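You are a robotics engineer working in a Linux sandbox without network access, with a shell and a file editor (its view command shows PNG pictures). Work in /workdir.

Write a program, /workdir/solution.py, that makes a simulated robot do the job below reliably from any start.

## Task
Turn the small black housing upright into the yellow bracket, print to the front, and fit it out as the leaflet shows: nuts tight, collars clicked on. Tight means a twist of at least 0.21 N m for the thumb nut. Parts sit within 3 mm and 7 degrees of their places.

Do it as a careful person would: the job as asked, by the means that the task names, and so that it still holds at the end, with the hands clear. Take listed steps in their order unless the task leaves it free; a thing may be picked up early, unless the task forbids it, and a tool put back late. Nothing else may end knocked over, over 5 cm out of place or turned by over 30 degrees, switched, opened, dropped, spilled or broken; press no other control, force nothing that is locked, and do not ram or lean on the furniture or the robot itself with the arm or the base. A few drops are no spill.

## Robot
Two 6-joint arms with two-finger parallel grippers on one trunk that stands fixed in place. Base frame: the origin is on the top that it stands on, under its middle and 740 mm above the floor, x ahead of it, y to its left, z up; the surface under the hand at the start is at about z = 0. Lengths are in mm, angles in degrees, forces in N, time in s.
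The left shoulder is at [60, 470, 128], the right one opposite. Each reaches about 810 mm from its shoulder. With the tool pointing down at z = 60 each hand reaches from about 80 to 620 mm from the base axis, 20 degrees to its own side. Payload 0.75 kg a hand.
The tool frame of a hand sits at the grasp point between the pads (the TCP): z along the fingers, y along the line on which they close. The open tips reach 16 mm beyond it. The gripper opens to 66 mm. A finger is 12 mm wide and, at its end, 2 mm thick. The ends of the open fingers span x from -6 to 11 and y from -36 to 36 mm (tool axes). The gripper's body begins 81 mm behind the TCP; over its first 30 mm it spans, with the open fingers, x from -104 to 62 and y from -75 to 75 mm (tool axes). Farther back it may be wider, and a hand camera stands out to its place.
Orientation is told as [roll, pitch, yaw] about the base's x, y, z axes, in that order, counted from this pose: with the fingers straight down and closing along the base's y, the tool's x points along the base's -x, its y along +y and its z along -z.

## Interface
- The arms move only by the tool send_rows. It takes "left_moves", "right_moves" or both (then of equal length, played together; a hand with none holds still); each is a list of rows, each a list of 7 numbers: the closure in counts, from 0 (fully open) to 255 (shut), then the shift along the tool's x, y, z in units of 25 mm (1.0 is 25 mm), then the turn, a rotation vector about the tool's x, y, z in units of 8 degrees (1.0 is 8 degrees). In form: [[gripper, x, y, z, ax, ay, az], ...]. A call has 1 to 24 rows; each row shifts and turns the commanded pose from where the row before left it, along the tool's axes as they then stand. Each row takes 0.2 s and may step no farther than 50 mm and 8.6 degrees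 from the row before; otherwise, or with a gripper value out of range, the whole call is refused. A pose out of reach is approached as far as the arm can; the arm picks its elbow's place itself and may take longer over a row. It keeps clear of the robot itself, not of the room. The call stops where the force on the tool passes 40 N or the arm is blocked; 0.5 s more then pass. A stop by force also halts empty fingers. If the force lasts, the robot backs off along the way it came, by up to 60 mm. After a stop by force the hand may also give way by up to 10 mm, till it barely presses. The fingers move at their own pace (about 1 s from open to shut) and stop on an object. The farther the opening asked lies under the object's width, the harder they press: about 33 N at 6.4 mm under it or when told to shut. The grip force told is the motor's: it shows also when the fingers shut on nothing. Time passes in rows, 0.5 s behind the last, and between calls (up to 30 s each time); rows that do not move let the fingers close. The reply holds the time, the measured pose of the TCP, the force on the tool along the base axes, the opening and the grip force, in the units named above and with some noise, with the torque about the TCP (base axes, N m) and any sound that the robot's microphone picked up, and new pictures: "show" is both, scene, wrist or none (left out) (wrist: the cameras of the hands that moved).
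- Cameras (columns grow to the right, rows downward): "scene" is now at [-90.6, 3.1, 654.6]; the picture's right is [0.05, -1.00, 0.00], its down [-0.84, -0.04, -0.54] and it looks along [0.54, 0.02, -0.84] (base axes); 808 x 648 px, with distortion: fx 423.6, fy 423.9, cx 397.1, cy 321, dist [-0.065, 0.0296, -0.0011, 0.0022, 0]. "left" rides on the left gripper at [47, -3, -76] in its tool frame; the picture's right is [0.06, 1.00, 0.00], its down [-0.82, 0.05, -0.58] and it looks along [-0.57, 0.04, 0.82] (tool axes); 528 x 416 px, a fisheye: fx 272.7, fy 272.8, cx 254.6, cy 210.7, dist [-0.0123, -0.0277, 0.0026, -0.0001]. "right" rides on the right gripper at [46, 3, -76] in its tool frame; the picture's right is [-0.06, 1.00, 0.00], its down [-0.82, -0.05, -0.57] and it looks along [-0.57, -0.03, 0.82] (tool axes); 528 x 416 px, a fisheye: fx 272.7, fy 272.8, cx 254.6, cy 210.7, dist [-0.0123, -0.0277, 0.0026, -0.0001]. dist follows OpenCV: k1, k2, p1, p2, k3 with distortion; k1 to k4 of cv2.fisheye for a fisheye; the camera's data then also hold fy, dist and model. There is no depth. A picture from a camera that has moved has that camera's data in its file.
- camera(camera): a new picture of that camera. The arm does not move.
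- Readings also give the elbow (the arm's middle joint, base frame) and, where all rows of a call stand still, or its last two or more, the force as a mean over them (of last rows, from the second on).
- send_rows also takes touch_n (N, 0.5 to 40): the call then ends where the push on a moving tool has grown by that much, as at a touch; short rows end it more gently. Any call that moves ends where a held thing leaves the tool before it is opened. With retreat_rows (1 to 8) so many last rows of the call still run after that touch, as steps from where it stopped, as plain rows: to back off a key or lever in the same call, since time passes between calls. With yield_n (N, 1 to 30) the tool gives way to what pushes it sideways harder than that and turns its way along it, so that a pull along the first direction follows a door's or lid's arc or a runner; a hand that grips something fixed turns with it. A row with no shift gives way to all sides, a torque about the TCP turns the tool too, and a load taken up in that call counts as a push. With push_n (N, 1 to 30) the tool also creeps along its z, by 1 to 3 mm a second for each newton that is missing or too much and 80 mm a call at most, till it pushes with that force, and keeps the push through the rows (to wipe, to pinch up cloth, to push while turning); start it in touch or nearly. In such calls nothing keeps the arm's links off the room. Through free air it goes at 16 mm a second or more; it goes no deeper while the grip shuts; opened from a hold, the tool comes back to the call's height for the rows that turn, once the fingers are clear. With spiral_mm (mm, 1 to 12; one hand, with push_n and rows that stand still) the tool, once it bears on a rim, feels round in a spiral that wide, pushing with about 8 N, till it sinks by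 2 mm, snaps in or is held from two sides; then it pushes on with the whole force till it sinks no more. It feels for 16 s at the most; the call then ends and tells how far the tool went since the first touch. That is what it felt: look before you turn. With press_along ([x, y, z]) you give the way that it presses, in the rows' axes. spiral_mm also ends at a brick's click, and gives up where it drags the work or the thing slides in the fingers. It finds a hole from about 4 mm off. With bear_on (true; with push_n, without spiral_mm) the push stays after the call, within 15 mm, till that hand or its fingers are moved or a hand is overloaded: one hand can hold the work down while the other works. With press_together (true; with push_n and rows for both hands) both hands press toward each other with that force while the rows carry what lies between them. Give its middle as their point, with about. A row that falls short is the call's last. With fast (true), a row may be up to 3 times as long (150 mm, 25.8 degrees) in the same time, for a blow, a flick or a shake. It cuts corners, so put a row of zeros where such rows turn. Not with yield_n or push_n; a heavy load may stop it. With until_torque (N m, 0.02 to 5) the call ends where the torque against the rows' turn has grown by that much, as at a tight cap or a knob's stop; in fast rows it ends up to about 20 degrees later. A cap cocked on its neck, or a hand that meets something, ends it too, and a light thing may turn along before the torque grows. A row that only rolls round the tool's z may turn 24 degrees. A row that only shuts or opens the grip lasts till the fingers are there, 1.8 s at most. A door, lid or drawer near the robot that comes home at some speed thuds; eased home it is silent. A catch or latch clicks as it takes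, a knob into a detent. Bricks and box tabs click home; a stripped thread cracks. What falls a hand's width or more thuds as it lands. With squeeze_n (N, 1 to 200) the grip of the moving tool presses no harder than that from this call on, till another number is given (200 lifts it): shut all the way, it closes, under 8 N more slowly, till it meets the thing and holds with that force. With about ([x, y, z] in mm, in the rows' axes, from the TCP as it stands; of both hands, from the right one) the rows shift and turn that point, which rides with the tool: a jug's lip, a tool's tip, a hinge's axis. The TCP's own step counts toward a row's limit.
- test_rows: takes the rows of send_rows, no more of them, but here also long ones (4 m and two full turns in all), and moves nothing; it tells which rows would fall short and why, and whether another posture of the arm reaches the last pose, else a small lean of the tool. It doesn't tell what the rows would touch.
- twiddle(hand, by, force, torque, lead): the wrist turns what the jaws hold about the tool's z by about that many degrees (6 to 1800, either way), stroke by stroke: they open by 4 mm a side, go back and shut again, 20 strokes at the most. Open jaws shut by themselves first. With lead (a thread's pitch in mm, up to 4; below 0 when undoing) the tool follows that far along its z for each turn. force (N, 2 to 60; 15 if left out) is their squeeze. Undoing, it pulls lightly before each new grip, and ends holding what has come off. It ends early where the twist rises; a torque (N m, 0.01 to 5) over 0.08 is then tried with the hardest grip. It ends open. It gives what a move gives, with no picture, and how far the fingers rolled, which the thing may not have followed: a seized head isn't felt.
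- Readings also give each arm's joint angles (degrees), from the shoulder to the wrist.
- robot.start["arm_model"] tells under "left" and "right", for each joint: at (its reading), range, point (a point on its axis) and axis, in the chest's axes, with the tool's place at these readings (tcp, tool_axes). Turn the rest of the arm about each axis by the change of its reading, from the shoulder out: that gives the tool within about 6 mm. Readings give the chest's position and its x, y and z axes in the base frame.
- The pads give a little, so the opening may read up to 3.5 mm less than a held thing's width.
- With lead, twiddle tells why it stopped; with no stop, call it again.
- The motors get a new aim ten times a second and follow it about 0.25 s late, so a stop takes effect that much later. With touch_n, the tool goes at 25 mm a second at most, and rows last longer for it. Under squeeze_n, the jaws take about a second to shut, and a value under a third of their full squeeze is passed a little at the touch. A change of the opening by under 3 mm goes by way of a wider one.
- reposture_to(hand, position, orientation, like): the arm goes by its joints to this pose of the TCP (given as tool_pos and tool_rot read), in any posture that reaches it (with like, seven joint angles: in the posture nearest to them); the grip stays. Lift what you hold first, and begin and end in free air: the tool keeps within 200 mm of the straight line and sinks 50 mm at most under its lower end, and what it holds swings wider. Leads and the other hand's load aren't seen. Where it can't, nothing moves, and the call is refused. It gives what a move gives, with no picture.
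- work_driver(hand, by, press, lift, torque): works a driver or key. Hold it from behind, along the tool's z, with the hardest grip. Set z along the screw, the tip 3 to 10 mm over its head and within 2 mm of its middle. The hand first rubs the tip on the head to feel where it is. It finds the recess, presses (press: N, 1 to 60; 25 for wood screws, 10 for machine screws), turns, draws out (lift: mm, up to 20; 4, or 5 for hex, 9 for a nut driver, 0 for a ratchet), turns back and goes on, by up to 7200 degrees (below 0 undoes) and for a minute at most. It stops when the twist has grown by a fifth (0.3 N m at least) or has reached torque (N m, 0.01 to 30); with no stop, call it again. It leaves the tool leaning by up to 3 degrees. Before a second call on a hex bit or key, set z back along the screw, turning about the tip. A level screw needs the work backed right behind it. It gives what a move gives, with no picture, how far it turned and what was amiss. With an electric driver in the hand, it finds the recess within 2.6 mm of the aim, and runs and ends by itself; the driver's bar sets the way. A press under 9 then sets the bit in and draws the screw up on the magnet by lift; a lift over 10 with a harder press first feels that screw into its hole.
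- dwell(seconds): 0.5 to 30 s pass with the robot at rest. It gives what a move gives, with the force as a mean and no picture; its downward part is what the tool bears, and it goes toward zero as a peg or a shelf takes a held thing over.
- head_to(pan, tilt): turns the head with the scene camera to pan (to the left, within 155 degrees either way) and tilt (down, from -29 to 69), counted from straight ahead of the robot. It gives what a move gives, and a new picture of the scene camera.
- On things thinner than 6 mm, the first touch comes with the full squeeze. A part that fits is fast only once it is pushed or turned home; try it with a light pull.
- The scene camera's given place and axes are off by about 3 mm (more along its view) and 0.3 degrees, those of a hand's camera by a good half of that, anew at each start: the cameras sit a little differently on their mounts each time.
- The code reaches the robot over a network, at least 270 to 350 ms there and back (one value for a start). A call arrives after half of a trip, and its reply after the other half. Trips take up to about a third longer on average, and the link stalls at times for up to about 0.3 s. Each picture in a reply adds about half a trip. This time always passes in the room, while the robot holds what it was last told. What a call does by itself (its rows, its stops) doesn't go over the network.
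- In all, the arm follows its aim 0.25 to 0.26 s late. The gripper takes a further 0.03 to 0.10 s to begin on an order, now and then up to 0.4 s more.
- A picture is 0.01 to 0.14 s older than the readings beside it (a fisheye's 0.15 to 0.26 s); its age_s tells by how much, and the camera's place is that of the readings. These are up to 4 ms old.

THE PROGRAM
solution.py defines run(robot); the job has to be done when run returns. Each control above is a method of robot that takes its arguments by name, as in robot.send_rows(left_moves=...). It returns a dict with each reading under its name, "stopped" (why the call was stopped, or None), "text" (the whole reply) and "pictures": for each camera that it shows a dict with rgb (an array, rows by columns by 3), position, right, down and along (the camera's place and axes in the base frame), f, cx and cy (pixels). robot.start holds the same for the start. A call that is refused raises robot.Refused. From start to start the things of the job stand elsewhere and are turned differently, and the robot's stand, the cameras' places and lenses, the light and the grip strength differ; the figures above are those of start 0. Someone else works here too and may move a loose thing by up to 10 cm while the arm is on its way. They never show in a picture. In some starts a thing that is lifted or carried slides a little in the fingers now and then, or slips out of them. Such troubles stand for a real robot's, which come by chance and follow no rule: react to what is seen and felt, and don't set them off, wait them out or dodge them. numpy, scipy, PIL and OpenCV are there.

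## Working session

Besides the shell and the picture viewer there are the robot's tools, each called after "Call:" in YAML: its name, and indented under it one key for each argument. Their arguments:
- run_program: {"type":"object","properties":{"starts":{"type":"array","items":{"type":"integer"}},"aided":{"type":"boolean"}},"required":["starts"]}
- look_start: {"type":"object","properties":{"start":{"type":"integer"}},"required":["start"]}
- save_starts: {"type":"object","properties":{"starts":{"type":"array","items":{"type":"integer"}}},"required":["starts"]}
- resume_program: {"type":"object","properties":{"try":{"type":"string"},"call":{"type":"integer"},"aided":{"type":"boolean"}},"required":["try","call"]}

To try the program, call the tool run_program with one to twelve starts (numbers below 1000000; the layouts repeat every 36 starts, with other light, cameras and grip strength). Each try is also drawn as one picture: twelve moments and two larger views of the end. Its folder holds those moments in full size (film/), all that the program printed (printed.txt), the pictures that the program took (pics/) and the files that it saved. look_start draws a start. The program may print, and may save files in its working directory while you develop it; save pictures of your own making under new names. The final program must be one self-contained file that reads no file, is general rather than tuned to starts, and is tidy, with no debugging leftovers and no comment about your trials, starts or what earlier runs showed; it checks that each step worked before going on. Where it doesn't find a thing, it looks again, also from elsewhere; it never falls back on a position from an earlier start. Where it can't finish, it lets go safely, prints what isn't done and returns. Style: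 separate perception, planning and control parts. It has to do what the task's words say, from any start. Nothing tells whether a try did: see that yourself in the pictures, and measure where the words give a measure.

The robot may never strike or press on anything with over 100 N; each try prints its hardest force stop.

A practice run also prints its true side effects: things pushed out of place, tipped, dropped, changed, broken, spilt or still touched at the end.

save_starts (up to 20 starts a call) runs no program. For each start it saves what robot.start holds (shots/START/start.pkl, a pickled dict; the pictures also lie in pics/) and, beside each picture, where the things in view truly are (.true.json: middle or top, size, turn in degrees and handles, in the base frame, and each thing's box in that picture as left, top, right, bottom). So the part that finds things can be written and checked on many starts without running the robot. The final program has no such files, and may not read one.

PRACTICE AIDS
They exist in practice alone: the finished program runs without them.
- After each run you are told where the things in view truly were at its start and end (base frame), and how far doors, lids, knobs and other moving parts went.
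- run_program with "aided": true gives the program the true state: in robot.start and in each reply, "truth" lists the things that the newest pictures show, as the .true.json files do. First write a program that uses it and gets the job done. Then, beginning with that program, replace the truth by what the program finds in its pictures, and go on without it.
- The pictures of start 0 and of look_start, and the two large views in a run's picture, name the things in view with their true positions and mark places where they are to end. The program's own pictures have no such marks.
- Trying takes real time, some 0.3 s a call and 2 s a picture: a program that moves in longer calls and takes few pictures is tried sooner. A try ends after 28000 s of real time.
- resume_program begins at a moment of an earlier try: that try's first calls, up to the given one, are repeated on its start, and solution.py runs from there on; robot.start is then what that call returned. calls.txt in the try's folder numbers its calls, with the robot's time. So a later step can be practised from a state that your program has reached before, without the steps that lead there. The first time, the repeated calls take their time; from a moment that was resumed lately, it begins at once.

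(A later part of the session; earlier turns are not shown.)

```bash
cd /workdir/dev; cat src/50_arm.py src/47_bench.py
```

```text
# ======================================================================================
# Control: one arm
# ======================================================================================

# The twist is read with the wrist's friction in it, so these lie well above the 0.21 N m that a nut needs.
TWIST_WANTED, TWIST_ENOUGH = 0.41, 0.32


def joint_play(posture):
    """How far friction holds each joint back from its aim; the shoulder's grows with the reach."""
    return np.array([0.13, 0.3 + 0.0017 * np.hypot(*(posture.points[3] - posture.points[0])[:2]), 0.38, 0.18, 0.2, 0.18])


def closure_for(opening):
    return 255 * (1 - np.clip(opening / FULL_OPENING, 0, 1))


class Trouble(Exception):
    """A step did not go as planned."""


class Mishap(Trouble):
    """A part may have fallen or been knocked over."""

    def __init__(self, kind, tool, message):
        super().__init__(message)
        self.kind, self.place = kind, tool[:3, 3]


class Link:
    """The robot's controls and its newest readings."""

    def __init__(self, robot):
        self.robot = robot
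        self.readings = robot.start
        self.clicks = 0  # catches that were heard to take, less those heard to let go

    def call(self, control, **arguments):
        try:
            reply = getattr(self.robot, control)(**arguments)
        except self.robot.Refused as refusal:
            raise Trouble(f'{control} was refused: {refusal}') from refusal
        heard = reply.get('heard') or ''
        self.clicks += heard.count('snap') - heard.count('pop')
        if 'left_tool_pos' in reply:
            self.readings = reply
        return reply

    def picture(self, camera):
        return Picture(self.call('camera', camera=camera)['pictures'][camera])


class Arm:
    """Moves one hand. `aim` is what the motors are told, `reading` what they tell, `tool` where the hand truly is."""

    def __init__(self, link, side):
        start = link.readings
        self.link, self.side = link, side
        self.linkage = Linkage(start['arm_model'][side], np.array(start['chest position']))
        self.error = PoseError(self.linkage)
        self.aim = self.reading
        self.told_mount = inverse(self.reading) @ Picture(start['pictures'][side]).pose
        self.mount = self.told_mount
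        self.mount_doubt = np.diag([2.5, 2.5, 2.5, 0.1, 0.1, 0.1]) ** 2
        self.closure = 0.0
        self.held = None
        self.in_hand = self.as_gripped = None
        self.parked = False

    def read(self, name):
        return self.link.readings[f'{self.side}_{name}']

    @property
    def reading(self):
        return pose(self.read('tool_pos'), tool_rotation(*self.read('tool_rot')[::-1]))

    @property
    def tool(self):
        return self.error.true(self.reading)

    @property
    def opening(self):
        return self.read('width')

    @property
    def twist(self):
        """The torque with which the hand turns what it holds."""
        return float(-np.dot(self.read('torque'), self.reading[:3, 2]))

    def send(self, rows, **options):
        """Sends shifts and turns along the tool's axes. Tells whether they all ran."""
        for first in range(0, len(rows), 24):
            batch = rows[first:first + 24]
            moves = [[float(value) for value in (self.closure, *row[:3] / 25, *row[3:] / 8)] for row in batch]
            reply = self.link.call('send_rows', **{f'{self.side}_moves': moves}, **options)
            short = reply['stopped'] or 'out of reach' in reply['text']
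            for row in batch:
                self.aim = self.reading if short else self.aim @ pose(row[:3], turn(row[3:]))
            if self.held and ('left the tool' in reply['text'] or self.opening < self.held.kind.width - 9):
                kind, self.held = self.held.kind, None
                raise Mishap(kind, self.tool, f'the {kind.name} has slipped out of the fingers')
            if short:
                return False
        return True

    def play(self, aims, rest=0, **options):
        """Sends aims, and then some rows at rest. Tells whether they all ran."""
        rows, last = [], self.aim
        for aim in aims:
            step = difference(aim, last)
            count = int(np.ceil(max(np.linalg.norm(step[:3]) / 48, np.linalg.norm(step[3:]) / 8.4, 0.1)))
            for _ in range(count):
                rows.append((step.reshape(2, 3) @ last[:3, :3]).ravel() / count)
                last = displaced(last, step / count)
        return self.send(rows + [np.zeros(6)] * rest, **options)

    def lead(self, posture):
        """By how much each joint's aim is ahead of it."""
        play = joint_play(posture)
        return np.clip(wrapped(self.linkage.posture(self.aim).joints - posture.joints), -play, play)

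    def follow(self, path, touching=False):
        """Moves along true poses, leading each joint by as much as its friction holds it back."""
        posture = self.linkage.posture(self.reading)
        lead, run, aims = self.lead(posture), np.zeros(6), []
        for tool in path:
            before, posture = posture, self.linkage.posture(self.linkage.kept_off_foot(self.error.reading(tool)))
            play, step = joint_play(posture), posture.joints - before.joints
            lead, run = np.clip(lead + play * step / 0.06, -play, play), np.clip(run + step, -1.5, 1.5)
            aims.append(posture.bent(lead))
        arrived = self.play(aims, rest=1)
        if arrived and not touching:
            # In free air a joint trails by its play at most; the rest is gravity's, and is left out of the aim.
            posture = self.linkage.posture(self.reading)
            self.aim = posture.bent(np.where(np.abs(run) == 1.5, lead, self.lead(posture)))
        return arrived

    def relax(self):
        """Aims at where the hand is, so that it neither creeps nor presses."""
        self.play(leg(self.aim, self.reading, step=6))

    def sparing_shoulder(self, goal, point):
        """The goal, leaned a little about a point where that saves the shoulder from turning back through its play."""
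        now = self.linkage.posture(self.reading)
        way = np.sign(np.round(self.lead(now)[1]))
        for angle in sorted(np.arange(-3, 3.1, 0.25), key=abs):
            leaned = nudge(np.r_[0, 0, 0, angle * now.axes[1]], carry(goal, point)) @ goal
            if way * (self.linkage.posture(self.error.reading(leaned)).joints[1] - now.joints[1]) >= 0:
                return leaned
        return goal

    def lower(self, goal, heights, point=TIP, touching=False):
        """Comes down toward a goal in stages; each stage makes up for the miss of the one before."""
        for height in heights:
            self.follow(leg(self.tool, self.sparing_shoulder(shifted(goal, height * UP), point), step=16), touching)
            log('   lower', height, -self.miss(shifted(goal, height * UP), point), turn_vector(goal[:3, :3].T @ self.tool[:3, :3]))

    def come_down(self, goal, point=TIP):
        """Brings the open fingers down around something, anew if they overshoot. Tells whether they are near enough."""
        for _ in range(3):
            self.lower(goal, (12, 4), point)
            for _ in range(2):
                if np.linalg.norm(self.miss(goal, point)) > 1.8 and self.miss(goal, point)[2] < 1.5:
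                    self.lower(goal, [0], point)
            if np.linalg.norm(self.miss(goal, point)) < 3 or self.miss(goal, point)[2] < -4:
                break
        self.relax()
        return np.linalg.norm(self.miss(goal, point) - 1.5 * UP) < 5.5

    def rise(self, height):
        self.follow(leg(self.tool, shifted(self.tool, height * UP), step=12))

    def miss(self, goal, point):
        """What a point of the tool frame still has to go to its place at the goal."""
        return carry(goal, point) - carry(self.tool, point)

    def bear(self, aims=(), rest=0, force=2.5):
        """Follows aims, or rests, while it sinks slowly until it bears on something. Returns how far it sank."""
        before = self.linkage.posture(self.reading)
        complete = self.play(aims, rest, push_n=force, press_along=[float(value) for value in -self.tool[2, :3]])
        after = self.linkage.posture(self.reading)
        sunk, turned = (before.tool - after.tool)[2, 3], after.joints - before.joints
        if complete:
            # The aim has crept down by an amount that is not told, but a joint that has turned trails it by its play.
            self.aim = shifted(self.aim, -sunk * UP)
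            self.aim[2, 3] = after.bent(np.where(np.abs(turned) > 0.3, np.sign(turned) * joint_play(after), self.lead(after)))[2, 3]
        return sunk

    def sink(self, depth):
        """Sinks by a depth, or as far as it can."""
        while depth > 0:
            rows = int(np.clip(1.6 * depth, 6, 24))
            sunk = self.bear(rest=rows)
            if sunk < 0.25 * rows:
                return
            depth -= sunk

    def feel_in(self, goal, point, within, twist=0.0):
        """Lowers a part to a goal step by step; where it is held up, it hops and tries a little aside.

        The arm is soft, so a step that is held up presses only lightly. Tells whether the part has got there.
        """
        aim = goal
        for hop in range(14):
            height, drop = -self.miss(goal, point)[2], 4.0
            while True:
                wanted = max(height - drop, -2.0)
                self.lower(aim, [wanted], point, touching=True)
                before, height = height, -self.miss(goal, point)[2]
                log('feel', hop, -self.miss(goal, point), 'F', self.read('force'))
                if height < 0.5 or before - height < 0.35 * (before - wanted):
                    break
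                drop = min(drop + 1.5, 8.0)
            if height <= within:
                break
            angle = 2.4 * hop
            aside = 0.8 * np.sqrt(hop) * np.array([np.cos(angle), np.sin(angle), 0])
            aim = nudge(np.r_[aside, 0, 0, twist * np.sin(1.7 * hop)], carry(goal, point)) @ goal
            self.follow(leg(self.tool, shifted(aim, (height + 4) * UP)))
        self.relax()
        return height <= within

    def tip_in(self, mouth, offset, depth, lean=9.0):
        """Gets the held part into a close bore: tipped, its low edge dips in and leads it as it slides across.

        `mouth` is the pose in which it stands upright in the mouth of the bore, `offset` how far aside of that it is to pass,
        and `depth` how far it can be sure to sink while tipped. Tells whether it has gone in.
        """
        tool, end, pivot = mouth @ inverse(self.in_hand), self.in_hand[:3, 3], mouth[:3, 3]
        ahead = unit(tool[:3, 0] * [1, 1, 0])
        ahead = max((ahead, -ahead), key=lambda way: min(15, self.linkage.posture(leaning(tool, pivot, way, lean)).slack))
        aside = np.cross(UP, ahead)
        self.lower(shifted(leaning(tool, pivot, ahead, lean), offset * aside - 5 * ahead), (10, 4), end)
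        self.sink(6)
        for _ in range(7):
            log('tip', offset, -self.miss(tool, end) @ np.c_[ahead, aside, UP], 'F', self.read('force'))
            if self.miss(tool, end)[2] > depth or self.miss(tool, end) @ ahead < -4:
                break
            self.bear([shifted(self.aim, 0.35 * k * ahead + 3 * np.sin(k * np.pi / 4) * aside) for k in range(1, 9)])
        log('tipped', offset, -self.miss(tool, end) @ np.c_[ahead, aside, UP], 'F', self.read('force'))
        inside = self.miss(tool, end)[2] > 2.8
        self.relax()
        if inside:
            self.bear([leaning(self.aim, carry(self.aim, end), ahead, -lean * share) for share in np.linspace(0.2, 1, 5)])
        return inside

    def click_on(self, clicks):
        """Presses the held part down, harder and harder, until the count of clicks is reached. Tells whether it is."""
        if self.link.clicks < clicks:
            self.sink(6)
        for _ in range(9):
            if self.link.clicks >= clicks or self.read('force')[2] > 20:
                break
            self.play([shifted(self.aim, -2.5 * UP)], rest=3)
            log('   press', self.tool[:3, 3], self.read('force'))
        self.relax()
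        return self.link.clicks >= clicks

    def roll(self, opening, angle, pace=24.0, **options):
        """Sets the fingers, then turns the last joint alone. Tells whether it turned all the way."""
        self.closure = closure_for(opening)
        count = int(abs(angle) // pace) + 1
        return self.send([np.zeros(6)] + [np.r_[0, 0, 0, angle / count * UP]] * count, **options)

    def tighten(self, room):
        """Turns what the fingers hold in small steps, on over its knurls, until it is tight. Returns the greatest twist."""
        most = 0.0
        for count in range(int(room / 3)):
            self.play([self.aim @ pose(rotation=turn(3 * UP))], rest=2)
            most = max(most, self.twist)
            log('   tighten', round(self.twist, 2), self.opening)
            if most > TWIST_WANTED or count > 3 and most < 0.12 or self.opening < NUT.width / 2:
                break
        self.relax()
        return most

    def set_fingers(self, opening):
        self.closure = closure_for(opening)
        self.play([], rest=1)

    def take(self, thing, grip):
        """Notes that the fingers have shut on a point of a thing, which has drawn that into their middle."""
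        self.held, self.in_hand = thing, inverse(self.tool) @ thing.pose
        self.in_hand[1, 3] -= carry(self.in_hand, grip)[1]
        self.as_gripped = self.in_hand

    def let_go(self):
        """Opens a little and draws the fingers off the held thing."""
        thing, self.held = Thing(self.held.kind, self.tool @ self.in_hand), None
        self.relax()
        self.set_fingers(thing.kind.width + 10)
        self.rise(thing.top - carry(self.tool, TIP)[2] + 22)

    def look(self):
        """A picture of the hand's camera, placed where the camera is believed to be."""
        picture = self.link.picture(self.side)
        picture.reading = picture.pose @ inverse(self.told_mount)
        self.place_camera(picture)
        return picture

    def place_camera(self, picture):
        picture.tool = self.error.true(picture.reading)
        picture.pose = picture.tool @ self.mount

    def own_bodies(self, picture):
        """The fingers and what they hold."""
        bodies = [(finger_shape(self.opening), picture.tool)]
        return bodies + ([(self.held.kind.shape, picture.tool @ self.in_hand)] if self.held else [])

    def calibrate_mount(self, picture):
        """Finds the camera's place on the gripper from where it sees the open fingers."""
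        picture.pose = self.mount
        fit = fit_fingers(picture, self.opening, self.mount_doubt)
        if fit.score > 0.6:
            self.mount = inverse(fit.motion) @ self.mount
            self.mount_doubt = np.linalg.inv(np.linalg.inv(self.mount_doubt) + fit.information)
        self.place_camera(picture)
        return fit

    def localise(self, picture, fixed, others):
        """Learns where the hand is from the fixed bodies in its picture."""
        doubt = self.error.doubt(picture.reading)
        blur = np.sqrt(np.trace(doubt[:3, :3])) * 1.5 + np.sqrt(np.trace(doubt[3:, 3:])) * 5
        fit = fit_edges(picture, fixed, others + self.own_bodies(picture), picture.tool[:3, 3], 4 * doubt + np.diag([1, 1, 1, 0.1, 0.1, 0.1]),
                        search=int(np.clip(2 * blur, 8, 44)), reaches=(10, 6, 4, 2.5) if blur > 8 else (5, 3, 2))
        if fit.score > 0.5 and fit.count > 40:
            self.error.learn(picture.reading, fit.information, -fit.evidence, [0.15, 0.15, 0.15, 0.05, 0.05, 0.05])
            self.place_camera(picture)
        return fit


@dataclass(eq=False)
class Step:
    """One part to be fitted."""
    name: str
    kind: Kind
    place: np.ndarray     # the pose in which the hand leaves it, in the frame of its base
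    entry: float          # how far above that it first meets what it goes into or onto
    within: float         # how near it has to get before the hand may let go
    base: str = ''        # the step whose part it goes into or onto, if not the bracket
    snug: bool = False    # whether it has so little play that it has to be tipped in
    point: tuple = (0, 0, 0)  # the point of the part that has to be lined up best
    pitches: dict = field(default_factory=lambda: FITTING_PITCH)
    aside: tuple = (0, 0, 0)  # how far the part keeps to the side, in its own frame, until it is nearly down
    sinks: float = 0.0        # how far it goes on down after the hand has left it


def assembly_steps():
    """The leaflet's steps in their order."""
    sides = (('right', -1), ('left', 1))
    towers = (('short', SHORT_MOUTH), ('tall', TALL_MOUTH))
    steps = [Step('housing', HOUSING, pose(POCKET_FLOOR * UP), WALL_TOP - POCKET_FLOOR, 4, pitches={-10: 0, 0: 1, -20: 2, 10: 3, -30: 5})]
    steps += [Step(f'{name} toe clamp', CLAMP, pose([0, s * (STUD_Y - CLAMP_HOLE + 0.5), PEDESTAL_TOP], turn(90 * s * UP)),
                   STUD_TOP - PEDESTAL_TOP, 2, point=(CLAMP_HOLE, 0, 0), aside=(6, 0, 0)) for name, s in sides]
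    steps += [Step(f'{name} thumb nut', NUT, pose([0, s * STUD_Y, STUD_TOP - 9.5]), 9.5, 3) for name, s in sides]
    steps += [Step('spring', SPRING, pose(TALL_MOUTH - 32 * UP), 32, 12, 'housing', snug=True, sinks=41.5),
              Step('slider', SLIDER, pose(TALL_MOUTH - 7.5 * UP), 7.5, 3.5, 'housing', snug=True, sinks=21.5)]
    steps += [Step(f'{name} spout', SPOUT, pose(mouth - 14 * UP), 14, 2, 'housing', snug=True) for name, mouth in towers]
    steps += [Step(f'{name} collar', COLLAR, pose(2 * UP), 48, 8, f'{name} spout', point=(0, 0, 17)) for name, _ in towers]
    return steps


class Bench:
    """What is known of the things on the table, and what is still to be done with them."""

    def __init__(self, linkages):
        self.linkages = linkages
        self.fixtures = [(robot_shape([linkage.shoulder for linkage in linkages.values()]), pose())]
        self.steps = assembly_steps()
        self.bracket = self.leaflet = None
        self.loose = []
        self.fitted = {}
        self.presumed = None  # a part that has left the hand near its place, but has not been seen there yet
        self.failed = []      # arms and tool poses that have led to trouble
        self.disproved = []   # parts that the scene camera showed, but a hand's camera did not
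        self.lost = {}        # for a kind, where the last part that went missing was
        self.fallen = set()   # kinds of which a part may have fallen, and so may rest in any way

    @property
    def placed(self):
        return [thing for thing in (*self.fitted.values(), self.presumed) if thing]

    @property
    def to_do(self):
        return [step for step in self.steps if step.name not in self.fitted]

    def parts(self, kind):
        return [thing for thing in self.loose if thing.kind is kind]

    def lacks(self, kind):
        return len(self.parts(kind)) < sum(step.kind is kind for step in self.to_do)

    def clutter(self, *without):
        return [thing.body for thing in self.loose + self.placed if thing not in without]

    def bodies(self, *without):
        return self.fixtures + [thing.body for thing in (self.bracket, self.leaflet) if thing] + self.clutter(*without)

    def goal(self, step):
        return self.fitted.get(step.base, self.bracket).pose @ step.place

    def take_in(self, picture):
        """Finds the things in a scene picture; those that it cannot show stay where they were. Returns its top view."""
        view = TopView(picture, self.fixtures + [thing.body for thing in self.placed], self.disproved)
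        if not self.bracket:
            self.bracket = find_bracket(view)
        if self.bracket:
            view.cover(self.bracket.body)
        self.leaflet, = view.find([LEAFLET], [self.leaflet] if self.leaflet else []) or [self.leaflet]
        if self.leaflet:
            view.cover(self.leaflet.body)
        for colour in ('black', 'orange', 'yellow', 'green', 'grey'):
            known = [thing for thing in self.loose if thing.kind.colour == colour]
            hidden = [thing for thing in known if view.visible_share(thing) < 0.8]
            for thing in hidden:
                view.cover(thing.body)
            found = view.find([step.kind for step in self.to_do if step.kind.colour == colour], [thing for thing in known if thing not in hidden])
            self.loose = [thing for thing in self.loose if thing not in known]
            self.loose += [thing for thing in found if Surroundings(None, self.bodies(), 0).room([thing.middle])[0] > 2]
            for thing in hidden:
                self.loose += [thing] * self.lacks(thing.kind)
            self.lost.update((thing.kind, thing.middle) for thing in known if not any(map(thing.resembles, self.loose)))
        return view

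    def find_wall(self, picture):
        """Takes it that a wall stands right behind the table."""
        self.fixtures[1:] = [(wall_shape(TopView(picture, self.fixtures[:1]).far_edge()), pose())]

    def search_in(self, picture, own):
        """Takes in the missing parts that a hand's picture shows beyond doubt. Returns the top view of what it shows well."""
        view = TopView(picture, self.bodies() + own)
        inner = cv2.erode(view.free, np.ones((21, 21)))
        for kind in filter(self.lacks, PARTS):
            for thing in view.find([kind] * 3):
                others = self.bodies() + own
                seen = by_edges(picture, silhouettes(picture, thing, others, kind.rests * (kind in self.fallen)), others, 5, 0.35)
                self.loose += [seen] if seen and self.lacks(kind) else []
        view.free = inner
        return view

    def note_fall(self, kind, place):
        self.fallen.add(kind)
        self.lost[kind] = place

    def put_back(self, thing):
        """Notes a part that a hand has left on the table. One that was left aslant has to be found anew."""
        if min(thing.kind.slant(thing.pose[:3, :3], rest) for rest in thing.kind.rests) > 3:
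            self.note_fall(thing.kind, thing.middle)
        else:
            self.loose.append(thing)

    def disprove(self, thing):
        self.loose.remove(thing)
        self.disproved.append(thing)
        self.lost[thing.kind] = thing.middle

    def chooser(self, thing, more=()):
        return Chooser(self.linkages, self.bodies(thing) + list(more), thing.kind, self.failed)

    def transfers(self, thing, step):
        chooser, job = self.chooser(thing), (thing.pose, self.goal(step), step.pitches, step.entry + 24)
        return chooser.plan(*job) or chooser.plan_shifting(*job)

    def plan(self, step):
        """The loose part that is easiest to bring to a step's place, and the transfers for it."""
        for _ in range(5):
            options = [(thing, self.transfers(thing, step)) for thing in self.parts(step.kind)]
            thing, plan = min((option for option in options if option[1]), default=(None, []), key=lambda option: total_effort(option[1]))
            if not plan or self.can_carry(thing, plan[0], step.entry + 24 if len(plan) == 1 else 26):
                break
            self.failed.append((plan[0].side, thing.pose @ plan[0].grasp))
        return thing, plan

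    def can_carry(self, thing, transfer, lift):
        """Whether there is a route for a transfer."""
        around = Surroundings(self.linkages[transfer.side], self.bodies(thing), thing.kind.width, (thing.kind.shape, inverse(transfer.grasp)))
        start, end = thing.pose @ transfer.grasp, transfer.goal @ transfer.grasp
        return bool(plan_route(around, shifted(start, pick_up_lift(thing.kind, start) * UP), shifted(end, lift * UP)))

    def plan_clearing(self):
        """A part that the upright housing would put out of reach, and a transfer that takes it elsewhere first."""
        housing = [(HOUSING.shape, self.goal(self.steps[0]))]
        for thing in self.loose:
            chooser = self.chooser(thing, housing)
            if thing.kind is not HOUSING and thing.pose[2, 2] > 0.9 and chooser.easiest(thing.pose, ANY_PITCH)[0] > 40:
                side = self.chooser(thing).easiest(thing.pose, ANY_PITCH)[1]
                for spot in chooser.spots([thing.pose], (side, side)):
                    for stop in chooser.stops(spot, STANDING):
                        if chooser.easiest(stop, ANY_PITCH)[0] < 12 and (transfer := self.chooser(thing).best(thing.pose, stop, ANY_PITCH, 30)):
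                            return thing, transfer
        return None, None

    def opening_for(self, side, thing, tool):
        """How wide the fingers can be to come down around a thing."""
        for opening in thing.kind.width + np.array([20, 14, 8]):
            if Surroundings(self.linkages[side], self.bodies(), opening).clearance(tool, enough=4, table=False) > 2.5:
                break
        return opening

    def plan_turning(self, nut, grip):
        """The arm that is to turn a nut, the nearer one if it can, with the tool pose at which a stroke begins and its length."""
        outward = unit((grip - self.bracket.middle) * [1, 1, 0])
        for side in sorted(self.linkages, key=lambda side: -self.linkages[side].shoulder @ outward):
            start, stroke = plan_strokes(Surroundings(self.linkages[side], self.bodies(nut), NUT.width + 10), grip, outward)
            if stroke:
                return side, start, stroke
        return None, None, 0.0

    def views_of(self, target):
        """Arms and tool poses from which a hand's camera sees a point, the steepest first."""
        bodies = self.bodies()
        around = {side: Surroundings(linkage, bodies, FULL_OPENING) for side, linkage in self.linkages.items()}
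        for pitch, yaw, side in itertools.product((15, -10, 35, -30), (0, 45, -45, 90, -90, 135, -135, 180), around):
            view = pointing(target, yaw, pitch, CAMERA + 200 * SIGHT)
            eye = carry(view, CAMERA)
            if (around[side].linkage.posture(view).slack > 8 and around[side].clearance(view) > 20
                    and around[side].room(np.linspace(eye, target, 16)[:-3]).min() > 5):
                yield side, view

    def hiding_places(self, view):
        """Points of the table that a top view does not show."""
        grid = np.array([(x, y, 10.0) for x in range(-120, 640, 20) for y in range(-540, 541, 20)])
        return grid[~view.shows(grid) & (Surroundings(None, self.bodies(), 0).room(grid) > 12)]

    def likeliest(self, places, kind):
        """Where to look first for a missing part: amid many hiding places, and near where it was lost."""
        crowd = (cdist(places, places) < 70).sum(1)
        return places[np.argmax(np.minimum(crowd, 20) - 0.05 * np.linalg.norm(places - self.lost.get(kind, self.bracket.middle), axis=1))]


def parking_pose(linkage):
    """Out of the scene camera's and the other arm's way."""
    return pose(linkage.shoulder + [240, 0, 130], DOWN)


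def calibration_views(surroundings, bracket):
    """Tool poses from which the hand's camera sees the bracket in different ways."""
    shoulder = surroundings.linkage.shoulder
    side, ahead = np.sign(shoulder[1]), heading(bracket.middle - shoulder)
    for yaw, pitch, back, along in ((0, -20, 170, 30), (55, -15, 120, 60), (-40, -35, 110, 0), (0, 0, 100, 80),
                                    (-60, 0, 110, 90), (30, -30, 150, 30), (-20, -25, 130, 70), (20, -10, 140, 90)):
        view = pointing(carry(bracket.pose, [0, along * side, 50]), ahead + yaw * side, pitch, TIP + [0, 0, back])
        if surroundings.linkage.posture(view).slack > 5 and surroundings.clearance(view) > 30:
            yield view
```

```bash
cd /workdir/dev; cat src/00_head.py src/40_plan.py src/45_choose.py
```

```text
"""Assemble the cable guide: housing, toe clamps, thumb nuts, spring, slider, spouts and collars.

Lengths are in mm, angles in degrees, poses are 4 x 4 matrices in the base frame.
The file has four parts: geometry, perception, planning and control.
"""
import copy
import itertools
from contextlib import suppress
from dataclasses import dataclass, field
from functools import partial

import cv2
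import numpy as np
from scipy.spatial import ConvexHull
from scipy.spatial.distance import cdist
from scipy.spatial.transform import Rotation

# ======================================================================================
# Geometry: poses and the shapes of the things
# ======================================================================================

UP = np.array([0.0, 0.0, 1.0])


def unit(v):
    v = np.asarray(v, float)
    return v / (np.linalg.norm(v, axis=-1, keepdims=True) + 1e-12)


def turn(vector):
    """Rotation matrix of a rotation vector."""
    return cv2.Rodrigues(np.radians(np.asarray(vector, float)))[0]


def turn_vector(matrix):
    return Rotation.from_matrix(matrix).as_rotvec(degrees=True)


def pose(position=(0, 0, 0), rotation=np.eye(3)):
    out = np.eye(4)
    out[:3, :3], out[:3, 3] = rotation, position
    return out


def inverse(frame):
    return pose(-frame[:3, :3].T @ frame[:3, 3], frame[:3, :3].T)


def carry(frame, points):
    """Points given in a frame, in the frame's parent."""
    return np.asarray(points, float) @ frame[:3, :3].T + frame[:3, 3]


def shifted(frame, by):
    return pose(frame[:3, 3] + by, frame[:3, :3])


def nudge(step, pivot):
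    """Rigid motion of a shift step[:3] and a turn step[3:] about a pivot."""
    rotation = turn(step[3:])
    return pose(pivot + step[:3] - rotation @ pivot, rotation)


def difference(goal, start):
    """Shift and turn, along the base axes, that lead from one pose to another."""
    return np.r_[goal[:3, 3] - start[:3, 3], turn_vector(goal[:3, :3] @ start[:3, :3].T)]


def displaced(frame, step):
    return pose(frame[:3, 3] + step[:3], turn(step[3:]) @ frame[:3, :3])


def heading(vector):
    return float(np.degrees(np.arctan2(vector[1], vector[0])))


def angle_between(a, b):
    return float(np.degrees(np.arccos(np.clip(unit(a) @ unit(b), -1, 1))))


def wrapped(angle):
    return (angle + 180) % 360 - 180


# ======================================================================================
# Planning: reach, clearance and routes
# ======================================================================================

DOWN = np.diag([-1.0, 1.0, -1.0])


def tool_rotation(yaw, pitch=0.0, roll=0.0):
    """A negative pitch leans the wrist toward the camera's side."""
    return Rotation.from_euler('xyz', np.transpose([roll, pitch, yaw]), degrees=True).as_matrix() @ DOWN


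def tool_angles(tool):
    """Yaw, pitch and roll of a tool pose."""
    return Rotation.from_matrix(tool[:3, :3] @ DOWN).as_euler('xyz', degrees=True)[::-1]


@dataclass
class Posture:
    joints: np.ndarray
    points: np.ndarray  # a point on each joint's axis
    axes: np.ndarray
    slack: float        # distance from the nearest limit of reach, in mm or degrees
    tool: np.ndarray

    def bent(self, angles):
        """The tool's pose after each joint has turned on by its angle."""
        tool = self.tool
        for point, axis, angle in zip(self.points[::-1], self.axes[::-1], angles[::-1]):
            tool = nudge(np.r_[0, 0, 0, angle * axis], point) @ tool
        return tool


class Linkage:
    """Kinematics of one arm: a turntable, a shoulder, an elbow and a three-axis wrist."""

    def __init__(self, model, chest):
        points = np.array(model['point']) + chest
        self.shoulder = points[1]
        self.upper = np.linalg.norm(points[3] - points[1])
        self.fore = np.linalg.norm(points[5] - points[3])
        self.hand = np.linalg.norm(np.array(model['tcp']) + chest - points[5])
        self.crank = angle_between(points[3] - points[1], UP) - model['at'][1]
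        self.limits = np.array(model['range'], float)[[0, 1, 3, 4, 5, 6]]
        self.limits[4, 0] = 8.0

    def off_foot(self, tool):
        """How much nearer the robot would let the fingers and the gripper's body come to the arm's foot."""
        x, y, z = (carry(tool, [(4, 30, 6), (4, -30, 6), (-3, 31, -92), (-3, -31, -92)]) - self.shoulder * [1, 1, 0]).T
        return np.min(np.hypot(np.maximum(0, np.hypot(x, y) - 42.5), z - 59) - [82, 82, 119, 119])

    def kept_off_foot(self, tool):
        return shifted(tool, max(0, 5 - self.off_foot(tool)) * unit((tool[:3, 3] - self.shoulder) * [1, 1, 0]))

    def posture(self, tool):
        wrist = tool[:3, 3] - self.hand * tool[:3, 2]
        span = wrist - self.shoulder
        length = np.linalg.norm(span)
        spare = self.upper + self.fore - 4 - length
        length = np.clip(length, 50, self.upper + self.fore - 0.1)
        at_shoulder = np.degrees(np.arccos((self.upper ** 2 + length ** 2 - self.fore ** 2) / (2 * self.upper * length)))
        at_elbow = np.degrees(np.arccos((self.upper ** 2 + self.fore ** 2 - length ** 2) / (2 * self.upper * self.fore)))
        lean = angle_between(span, UP) - at_shoulder
        table = turn([0, 0, heading(span)])
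        elbow = self.shoulder + table @ turn([0, lean, 0]) @ UP * self.upper
        forearm = table @ turn([0, lean + 90 - at_elbow, 0])
        z, y = forearm.T @ tool[:3, 2], forearm.T @ tool[:3, 1]
        roll, bend = np.degrees(np.arctan2(z[1], -z[2])), np.degrees(np.arccos(np.clip(z[0], -1, 1)))
        y = turn([0, -bend, 0]) @ turn([-roll, 0, 0]) @ y
        joints = np.array([heading(span), lean - self.crank, 180 - at_elbow + self.crank, roll, bend, heading(y[1:])])
        slack = min(spare, self.off_foot(tool) + 8, np.hypot(*span[:2]) / 2 - 45, *(joints - self.limits[:, 0]), *(self.limits[:, 1] - joints))
        axes = [UP, table[:, 1], table[:, 1], forearm[:, 0], forearm @ turn([roll, 0, 0])[:, 1], tool[:3, 2]]
        return Posture(joints, np.array([self.shoulder, self.shoulder, elbow, wrist, wrist, wrist]), np.array(axes), slack, tool)


def gripper_spheres(opening):
    """Rows of x, y, z and radius in the tool frame that cover the gripper."""
    spheres = [(47, 0, -76, 14), (0, 0, -135, 38), (0, 0, -168, 38), (0, 0, -200, 38)]
    spheres += [(x, y, z, 12) for x in (-92, -66) for y in (-11, 11) for z in (-93, -115)]
    spheres += [(x * (1 - abs(y) / 150), y, -93, 12) for x in (-22, 22) for y in (-63, -42, -21, 0, 21, 42, 63)]
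    for z, x0, x1, y0, y1 in ((15, -2, 8, 1, 2), (0, -8, 11, 2, 9), (-15, -14, 14, 3, 16), (-30, -19, 17, 4, 23),
                              (-45, -25, 20, 6, 30), (-65, -25, 25, 7, 36)):
        spheres += [(x, s * (opening / 2 + y), z, 0) for s in (-1, 1) for x in (x0, (x0 + x1) / 2, x1) for y in (y0, y1)]
    spheres = np.array(spheres, float)
    spheres[:, 3] += np.clip((FINGER_TIP - spheres[:, 2]) / 25, 0.1, 4)  # the farther from the tips, the less is known
    return spheres


class Surroundings:
    """What one arm has to keep clear of, with the gripper as it is and with what it holds."""

    def __init__(self, linkage, bodies, opening, load=None):
        self.linkage = linkage
        placed = [(solid, frame) for shape, frame in bodies for solid in shape.solids if np.ptp(solid.corners, axis=0).min() > 1]
        self.solids = [(solid, inverse(frame)) for solid, frame in placed]
        self.bounds = np.array([(*carry(frame, solid.centre), solid.radius) for solid, frame in placed])
        self.spheres = gripper_spheres(opening)
        if load is not None:
            shape, frame = load
            points = carry(frame, shape.points[::max(1, len(shape.points) // 120)])
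            self.spheres = np.vstack([self.spheres, np.c_[points, np.zeros(len(points))]])

    def gaps(self, tool, posture=None, enough=40.0, table=True):
        """Distances of the arm from each solid and from the table, up to `enough`."""
        _, shoulder, elbow, wrist = (posture or self.linkage.posture(tool)).points[:4]
        share = np.linspace(0, 1, 9)[:, None]
        points = np.vstack([carry(tool, self.spheres[:, :3]), wrist + share * (elbow - wrist), elbow + share[:6] * (shoulder - elbow)])
        radii = np.r_[self.spheres[:, 3], np.full(15, 36.0)]
        heights = points[:, 2] - radii
        gaps = np.r_[np.full(len(self.solids), np.inf), heights.min() if table else heights[radii > 2].min()]
        rough = cdist(self.bounds[:, :3], points) - radii - self.bounds[:, 3:]
        for n in np.flatnonzero(rough.min(1) < enough):
            (solid, frame), near = self.solids[n], rough[n] < enough
            gaps[n] = np.maximum(solid.distance(carry(frame, points[near])) - radii[near], rough[n, near]).min()
        return np.minimum(gaps, enough)

    def clearance(self, tool, posture=None, enough=40.0, table=True):
        return self.gaps(tool, posture, enough, table).min()

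    def room(self, points):
        """Distance of each point from everything."""
        return np.min([solid.distance(carry(frame, points)) for solid, frame in self.solids], 0)

    def lowest(self, tool):
        return (carry(tool, self.spheres[:, :3])[:, 2] - self.spheres[:, 3]).min()

    def passable(self, start, path, margins):
        """Whether the arm can go from a pose along a path, and keep the margins that go with each pose of that."""
        joints = np.tile(self.linkage.posture(start).joints, (len(path) + 1, 1))
        for n in sorted(range(len(path)), key=lambda n: (n + 1) * 0.618 % 1):  # spread out, to meet a hindrance soon
            posture = self.linkage.posture(path[n])
            if posture.slack < -1 or np.any(self.gaps(path[n], posture, np.max(margins[n]) + 1) < margins[n]):
                return False
            joints[n + 1] = posture.joints
        return np.all(np.abs(np.diff(joints, axis=0)) < 45)


def leg(start, goal, way=0, step=26.0):
    """Poses along a straight line, without the first; `way` adds a full turn of yaw."""
    begin = tool_angles(start)
    change = wrapped(tool_angles(goal) - begin) + [360 * way, 0, 0]
    shift = goal[:3, 3] - start[:3, 3]
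    count = int(max(1, np.ceil(np.linalg.norm(shift) / step), np.ceil(np.linalg.norm(change) / 7)))
    shares = np.arange(1, count + 1)[:, None] / count
    return list(map(pose, start[:3, 3] + shares * shift, tool_rotation(*(begin + shares * change).T)))


def plain_route(surroundings, start, goal):
    """The shortest clear route that rises, crosses (in a bow if need be) and sinks; None if there is none.

    It rather crosses above the height of the loose parts, for they may have been moved.
    """
    ends = np.array([surroundings.gaps(start), surroundings.gaps(goal)]) - 2
    here, there = start[:3, 3], goal[:3, 3]
    inward = unit(surroundings.linkage.shoulder * [1, 1, 0] - (here + there) / 2 * [1, 1, 0])
    aside = np.cross(UP, unit((there - here) * [1, 1, 0]))
    long_way = -int(np.sign(wrapped(tool_angles(goal)[0] - tool_angles(start)[0])))
    heights = (0, 20, 45, 80, 120, 170, 230)
    low = [60 - surroundings.lowest(end) if np.linalg.norm((there - here)[:2]) > 40 else 0 for end in (start, goal)]
    options = [(rise + sink + 3 * max(0, low[0] - rise) + 3 * max(0, low[1] - sink) + 1.5 * np.linalg.norm(bow) + 200 * abs(way)
                + 0.2 * abs(here[2] + rise - there[2] - sink), rise, sink, bow, way)
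               for rise, sink in itertools.product(heights, repeat=2)
               for bow in (np.zeros(3), 80 * inward, 90 * aside, -90 * aside, 180 * aside, -180 * aside)
               for way in (0, long_way)]
    options.sort(key=lambda option: option[0])
    for margin in (20.0, 12.0, 6.0):
        ups = {rise: leg(start, shifted(start, rise * UP)) if rise else [] for rise in heights}
        downs = {sink: leg(shifted(goal, sink * UP), goal, step=20.0) if sink else [] for sink in heights}
        ups = {rise: up for rise, up in ups.items() if surroundings.passable(start, up, [min(margin, *ends[0])] * len(up))}
        downs = {sink: down for sink, down in downs.items()
                 if surroundings.passable(shifted(goal, sink * UP), down, [min(margin, *ends[1])] * len(down))}
        for _, rise, sink, bow, way in options:
            if rise not in ups or sink not in downs:
                continue
            top = shifted(start, rise * UP)
            across = leg(top, shifted(goal, sink * UP), way, 18.0 if bow.any() else 26.0)
            across = [shifted(tool, bow * np.sin(np.pi * (n + 1) / len(across))) for n, tool in enumerate(across)]
            margins = [(ends + 0.25 * cdist([here, there], [tool[:3, 3]])).min(0).clip(max=margin) for tool in across]
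            if surroundings.passable(top, across, margins):
                return ups[rise] + across + downs[sink]
    return None


def way_out(surroundings, tool):
    """The poses from one in a tight place straight to the roomiest place nearby."""
    margin = min(8, surroundings.clearance(tool) - 2)
    ways = [leg(tool, shifted(tool, [x, y, rise]), step=12.0) for x, y in arc(0, 0, 90, count=12) for rise in (40, 0)]
    ways = [way for way in ways if surroundings.passable(tool, way, [margin] * len(way))]
    return [tool] + max(ways, key=lambda way: surroundings.clearance(way[-1], enough=80, table=False), default=[])


def plan_route(surroundings, start, goal):
    """A clear route, if need be one that leaves and enters tight places sideways; None if there is none."""
    if route := plain_route(surroundings, start, goal):
        return route
    out, back = way_out(surroundings, start), way_out(surroundings, goal)
    route = plain_route(surroundings, out[-1], back[-1])
    return route and out[1:] + route + back[-2::-1]


def pointing(target, yaw, pitch, point=TIP):
    """The tool pose that brings a point of the tool frame to a target."""
    rotation = tool_rotation(yaw, pitch)
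    return pose(np.asarray(target) - rotation @ point, rotation)


def leaning(tool, pivot, toward, angle):
    return nudge(np.r_[0, 0, 0, angle * np.cross(UP, toward)], pivot) @ tool


# Pitches of a grasp in the thing's frame, each with the effort that it costs.
ANY_PITCH = {0: 0, -12: 0.5, 12: 1, 22: 3, -22: 3.5, 32: 6, -32: 8, 42: 12, -42: 14, -50: 20}
FITTING_PITCH = {0: 0, 12: 0.5, -12: 1.5, 22: 3, 32: 10, -22: 9, -32: 24}  # the flatter the camera looks, the worse it aims
TURNING_PITCH = {-48: 0, 48: 2, -40: 2, 40: 4, -55: 4, 55: 4}
LYING_PITCH = {90: 0, -90: 0, 78: 2, -78: 2}
HEAD_DOWN_PITCH = {180 - pitch: effort for pitch, effort in TURNING_PITCH.items()}


def grasps(kind, frame, pitches):
    """The ways to grip a thing in a pose with the fingers level: their effort, their yaw and the tool's pose in its frame."""
    yaws = range(0, 360, 15) if Thing(kind, frame).spins_freely else (90, 270) if abs(frame[2, 1]) > 0.7 else (0, 180)
    beyond = min(7, (kind.height - kind.grip[2]) / 2)  # how far the tips reach past the point that the pads press on
    point = kind.grip + beyond * UP
    if pitches is LYING_PITCH:
        point, beyond = kind.lying_grip or kind.middle, 4
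    elif kind.round and pitches in (TURNING_PITCH, HEAD_DOWN_PITCH):
        point, beyond = UP * (max(kind.grip[2], 9) if pitches is TURNING_PITCH else kind.height - 9), 4
    along = {0: 0, -20: 4, -38: 6} if kind is CLAMP and pitches is ANY_PITCH else {0: 0}
    for (pitch, effort), (shift, more), yaw in itertools.product(pitches.items(), along.items(), yaws):
        yield effort + more, yaw, pointing(np.add(point, [shift, 0, 0]), yaw, pitch, TIP - beyond * UP)


def too_flat(tool):
    return angle_between(tool[:3, 2], -UP) > 57


def pick_up_lift(kind, tool):
    """How far a hand has to rise for what it has gripped to hang free."""
    return max(30.0, kind.swing + 10 - carry(tool, TIP)[2])


@dataclass
class Transfer:
    side: str
    grasp: np.ndarray  # the tool's pose in the thing's frame
    goal: np.ndarray   # the thing's pose at the end
    effort: float


def total_effort(plan):
    return sum(transfer.effort + 8 for transfer in plan)


class Chooser:
    """Picks the arm and the grasp that take a thing from one pose to another, shunning tool poses that have failed."""

    def __init__(self, linkages, bodies, kind, failed=()):
        self.kind, self.failed = kind, failed
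        self.around = {(side, extra): Surroundings(linkage, bodies, min(FULL_OPENING, kind.width + extra))
                       for side, linkage in linkages.items() for extra in (8, 18)}
        self.known = {}

    def effort(self, side, tool, lift=None):
        """How awkward it is to come down to a tool pose, to pick up or, by `lift`, to put down; infinite if it cannot be done."""
        key = (side, lift, *np.round(tool[:3].ravel(), 1))
            rise = lift or max(45, pick_up_lift(self.kind, tool))
            self.known[key] = self._effort(self.around[side, 8 if lift else 18], tool, rise)
            if not lift and self.known[key] > 25:
                self.known[key] = min(self.known[key], 15 + self._effort(self.around[side, 8], tool, rise))
            for step in (difference(tool, failed) for hand, failed in self.failed if hand == side):
                self.known[key] += 30 * np.exp(-np.sum((step / [25, 25, 100, 20, 20, 35]) ** 2))

    @staticmethod
    def _effort(around, tool, lift):
        tools = [shifted(tool, height * UP) for height in np.linspace(0, lift, 2 + int(lift / 80))]
        postures = [around.linkage.posture(each) for each in tools]
        slack = min(posture.slack for posture in postures)
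        if slack < 4 or too_flat(tool):
            return np.inf
        clear = min(around.clearance(each, posture, 14, table=False) for each, posture in zip(tools, postures))
        if clear < 0:
            return np.inf
        *_, roll, bend, twist = np.abs(postures[0].joints)
        reach = np.hypot(*(tool[:3, 3] - around.linkage.shoulder)[:2])
        return (30 / (clear + 1) + 0.4 * max(0, 25 - slack) + 0.12 * max(0, reach - 610)
                + 0.03 * roll + 0.02 * twist + 0.4 * max(0, 35 - bend))

    def best(self, start, goal, pitches, lift):
        """The easiest transfer, or None."""
        spins = range(0, 360, 15) if Thing(self.kind, goal).spins_freely else (0,)
        best = Transfer('', pose(), goal, np.inf)
        for side, (base, yaw, grasp) in itertools.product(('left', 'right'), grasps(self.kind, start, pitches)):
            if base < best.effort and (effort := base + self.effort(side, start @ grasp)) < best.effort:
                for end in (goal @ pose(rotation=turn((spin - yaw * self.kind.round) * UP)) for spin in spins):
                    if (total := effort + self.effort(side, end @ grasp, lift)) < best.effort:
                        best = Transfer(side, grasp, end, total)
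        return best if best.side else None

    def easiest(self, frame, pitches, lift=None):
        """The least effort of getting at a thing in a pose, and the arm for it."""
        return min((base + self.effort(side, frame @ grasp, lift), side)
                   for side in ('left', 'right') for base, _, grasp in grasps(self.kind, frame, pitches))

    def spots(self, ends, sides):
        """Free places on the table, the handiest first for a way between two ends and for the arms that serve them."""
        grid = np.array([(x, y, 12.0) for x in range(30, 500, 20) for y in range(-400, 401, 20)])
        around = self.around[sides[0], 8]
        room, headroom = around.room(grid) - self.kind.radius, around.room(grid + 108 * UP)
        cost = 0.3 * np.maximum(0, 50 - room) + 0.15 * np.maximum(0, 120 - headroom)
        cost += 0.01 * sum(np.linalg.norm(grid - end[:3, 3], axis=1) for end in ends)
        for side, easy in zip(sides, (540, 480)):
            reach = np.linalg.norm(grid[:, :2] - self.around[side, 8].linkage.shoulder[:2], axis=1)
            cost += 0.1 * np.maximum(0, reach - easy) + 0.1 * np.maximum(0, 270 - reach)
        cost[room < 18] = np.inf
        for _ in range(12):
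            if np.isfinite(cost.min()):
                best = grid[np.argmin(cost)]
                cost[np.linalg.norm(grid - best, axis=1) < 45] = np.inf
                yield best

    def stops(self, spot, rest):
        """The poses in which the thing can rest on a spot."""
        thing = Thing(self.kind, self.kind.resting(rest, spot))
        return [thing.pose] if thing.spins_freely else [thing.turned(yaw).pose for yaw in range(0, 360, 30)]

    def plan(self, start, goal, pitches, lift):
        """The first transfers toward the goal: one if that does, else two with a stop on the table. Empty if there are none.

        A thing that lies is stood up at the stop; one that stands on its head is laid on its side first.
        """
        upright, head_down = start[2, 2] > 0.9, start[2, 2] < -0.9
        direct = self.best(start, goal, pitches, lift) if upright else None
        if direct and direct.effort < 28:
            return [direct]
        plans = [[direct]] if direct else []
        first_pitches = ANY_PITCH if upright else HEAD_DOWN_PITCH if head_down else TURNING_PITCH
        efforts, sides = zip(self.easiest(start, first_pitches), self.easiest(goal, pitches, lift))
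        for spot in self.spots((start, goal), sides) if np.isfinite(efforts).all() else ():
            for stop in self.stops(spot, LYING if head_down else STANDING):
                second = self.best(stop, pose(spot * [1, 1, 0]), TURNING_PITCH, 30) if head_down else self.best(stop, goal, pitches, lift)
                if first := second and self.best(start, stop, first_pitches, 30):
                    plans.append([first, second])
            if len(plans) > 2:
                break
        return min(plans, key=total_effort, default=[])

    def plan_shifting(self, start, goal, pitches, lift):
        """The transfers for a thing that cannot be stood up where it lies: the first moves it as it lies."""
        thing, (effort, side) = Thing(self.kind, start), self.easiest(start, LYING_PITCH)
        for spot in self.spots((start, goal), (side, side)) if np.isfinite(effort) else ():
            for yaw in (0, 45, -45, 90, -90, 180):
                stop = shifted(thing.turned(yaw).pose, (spot - thing.middle) * [1, 1, 0])
                if self.around[side, 8].room(carry(stop, self.kind.shape.points)).min() > 15:
                    if (first := self.best(start, stop, LYING_PITCH, 30)) and (rest := self.plan(stop, goal, pitches, lift)):
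                        return [first, *rest]
        return []

    def ways_down(self, side, tool, in_hand):
        """Poses on the table in which a hand can leave what it holds; aslant, if that has turned far in the fingers."""
        attitudes = sorted((tool_rotation(0, pitch) @ in_hand[:3, :3] for pitch in range(-54, 55, 2)), key=self.kind.unsteadiness)
        for attitude, spot in itertools.product(attitudes, itertools.islice(self.spots([tool], (side, side)), 5)):
            thing = Thing(self.kind, self.kind.resting(tuple(turn_vector(attitude)), spot))
            effort, yaw = min((self.effort(side, thing.turned(yaw).pose @ inverse(in_hand), 30), yaw) for yaw in range(0, 360, 20))
            if effort < 30:
                yield thing.turned(yaw).pose


def plan_strokes(surroundings, grip, outward):
    """The tool pose from which the last joint can turn a nut farthest, and by how much.

    The hand leans `outward` where the housing leaves too little room.
    """
    options = []
    for lean in (0, 3, 5, 7):
        tools = [leaning(pointing(grip, yaw, 0, FINGER_TIP * UP), grip, outward, lean) for yaw in range(360, 0, -6)]
        postures = [surroundings.linkage.posture(tool) for tool in tools]
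        free = [posture.slack > 3 and surroundings.clearance(tool, posture, 5) > 2 for tool, posture in zip(tools, postures)]
        for first in np.flatnonzero(free):
            count = 0
            while count < 28 and free[(first + count + 1) % 60]:
                count += 1
            middle = postures[first].joints[5] + 3 * count
            if count > 3:
                options.append((6 * count - 5 * lean - 0.01 * abs(middle), first, tools[first], 6.0 * count))
    return max(options, key=lambda option: option[:2])[2:] if options else (None, 0.0)
```

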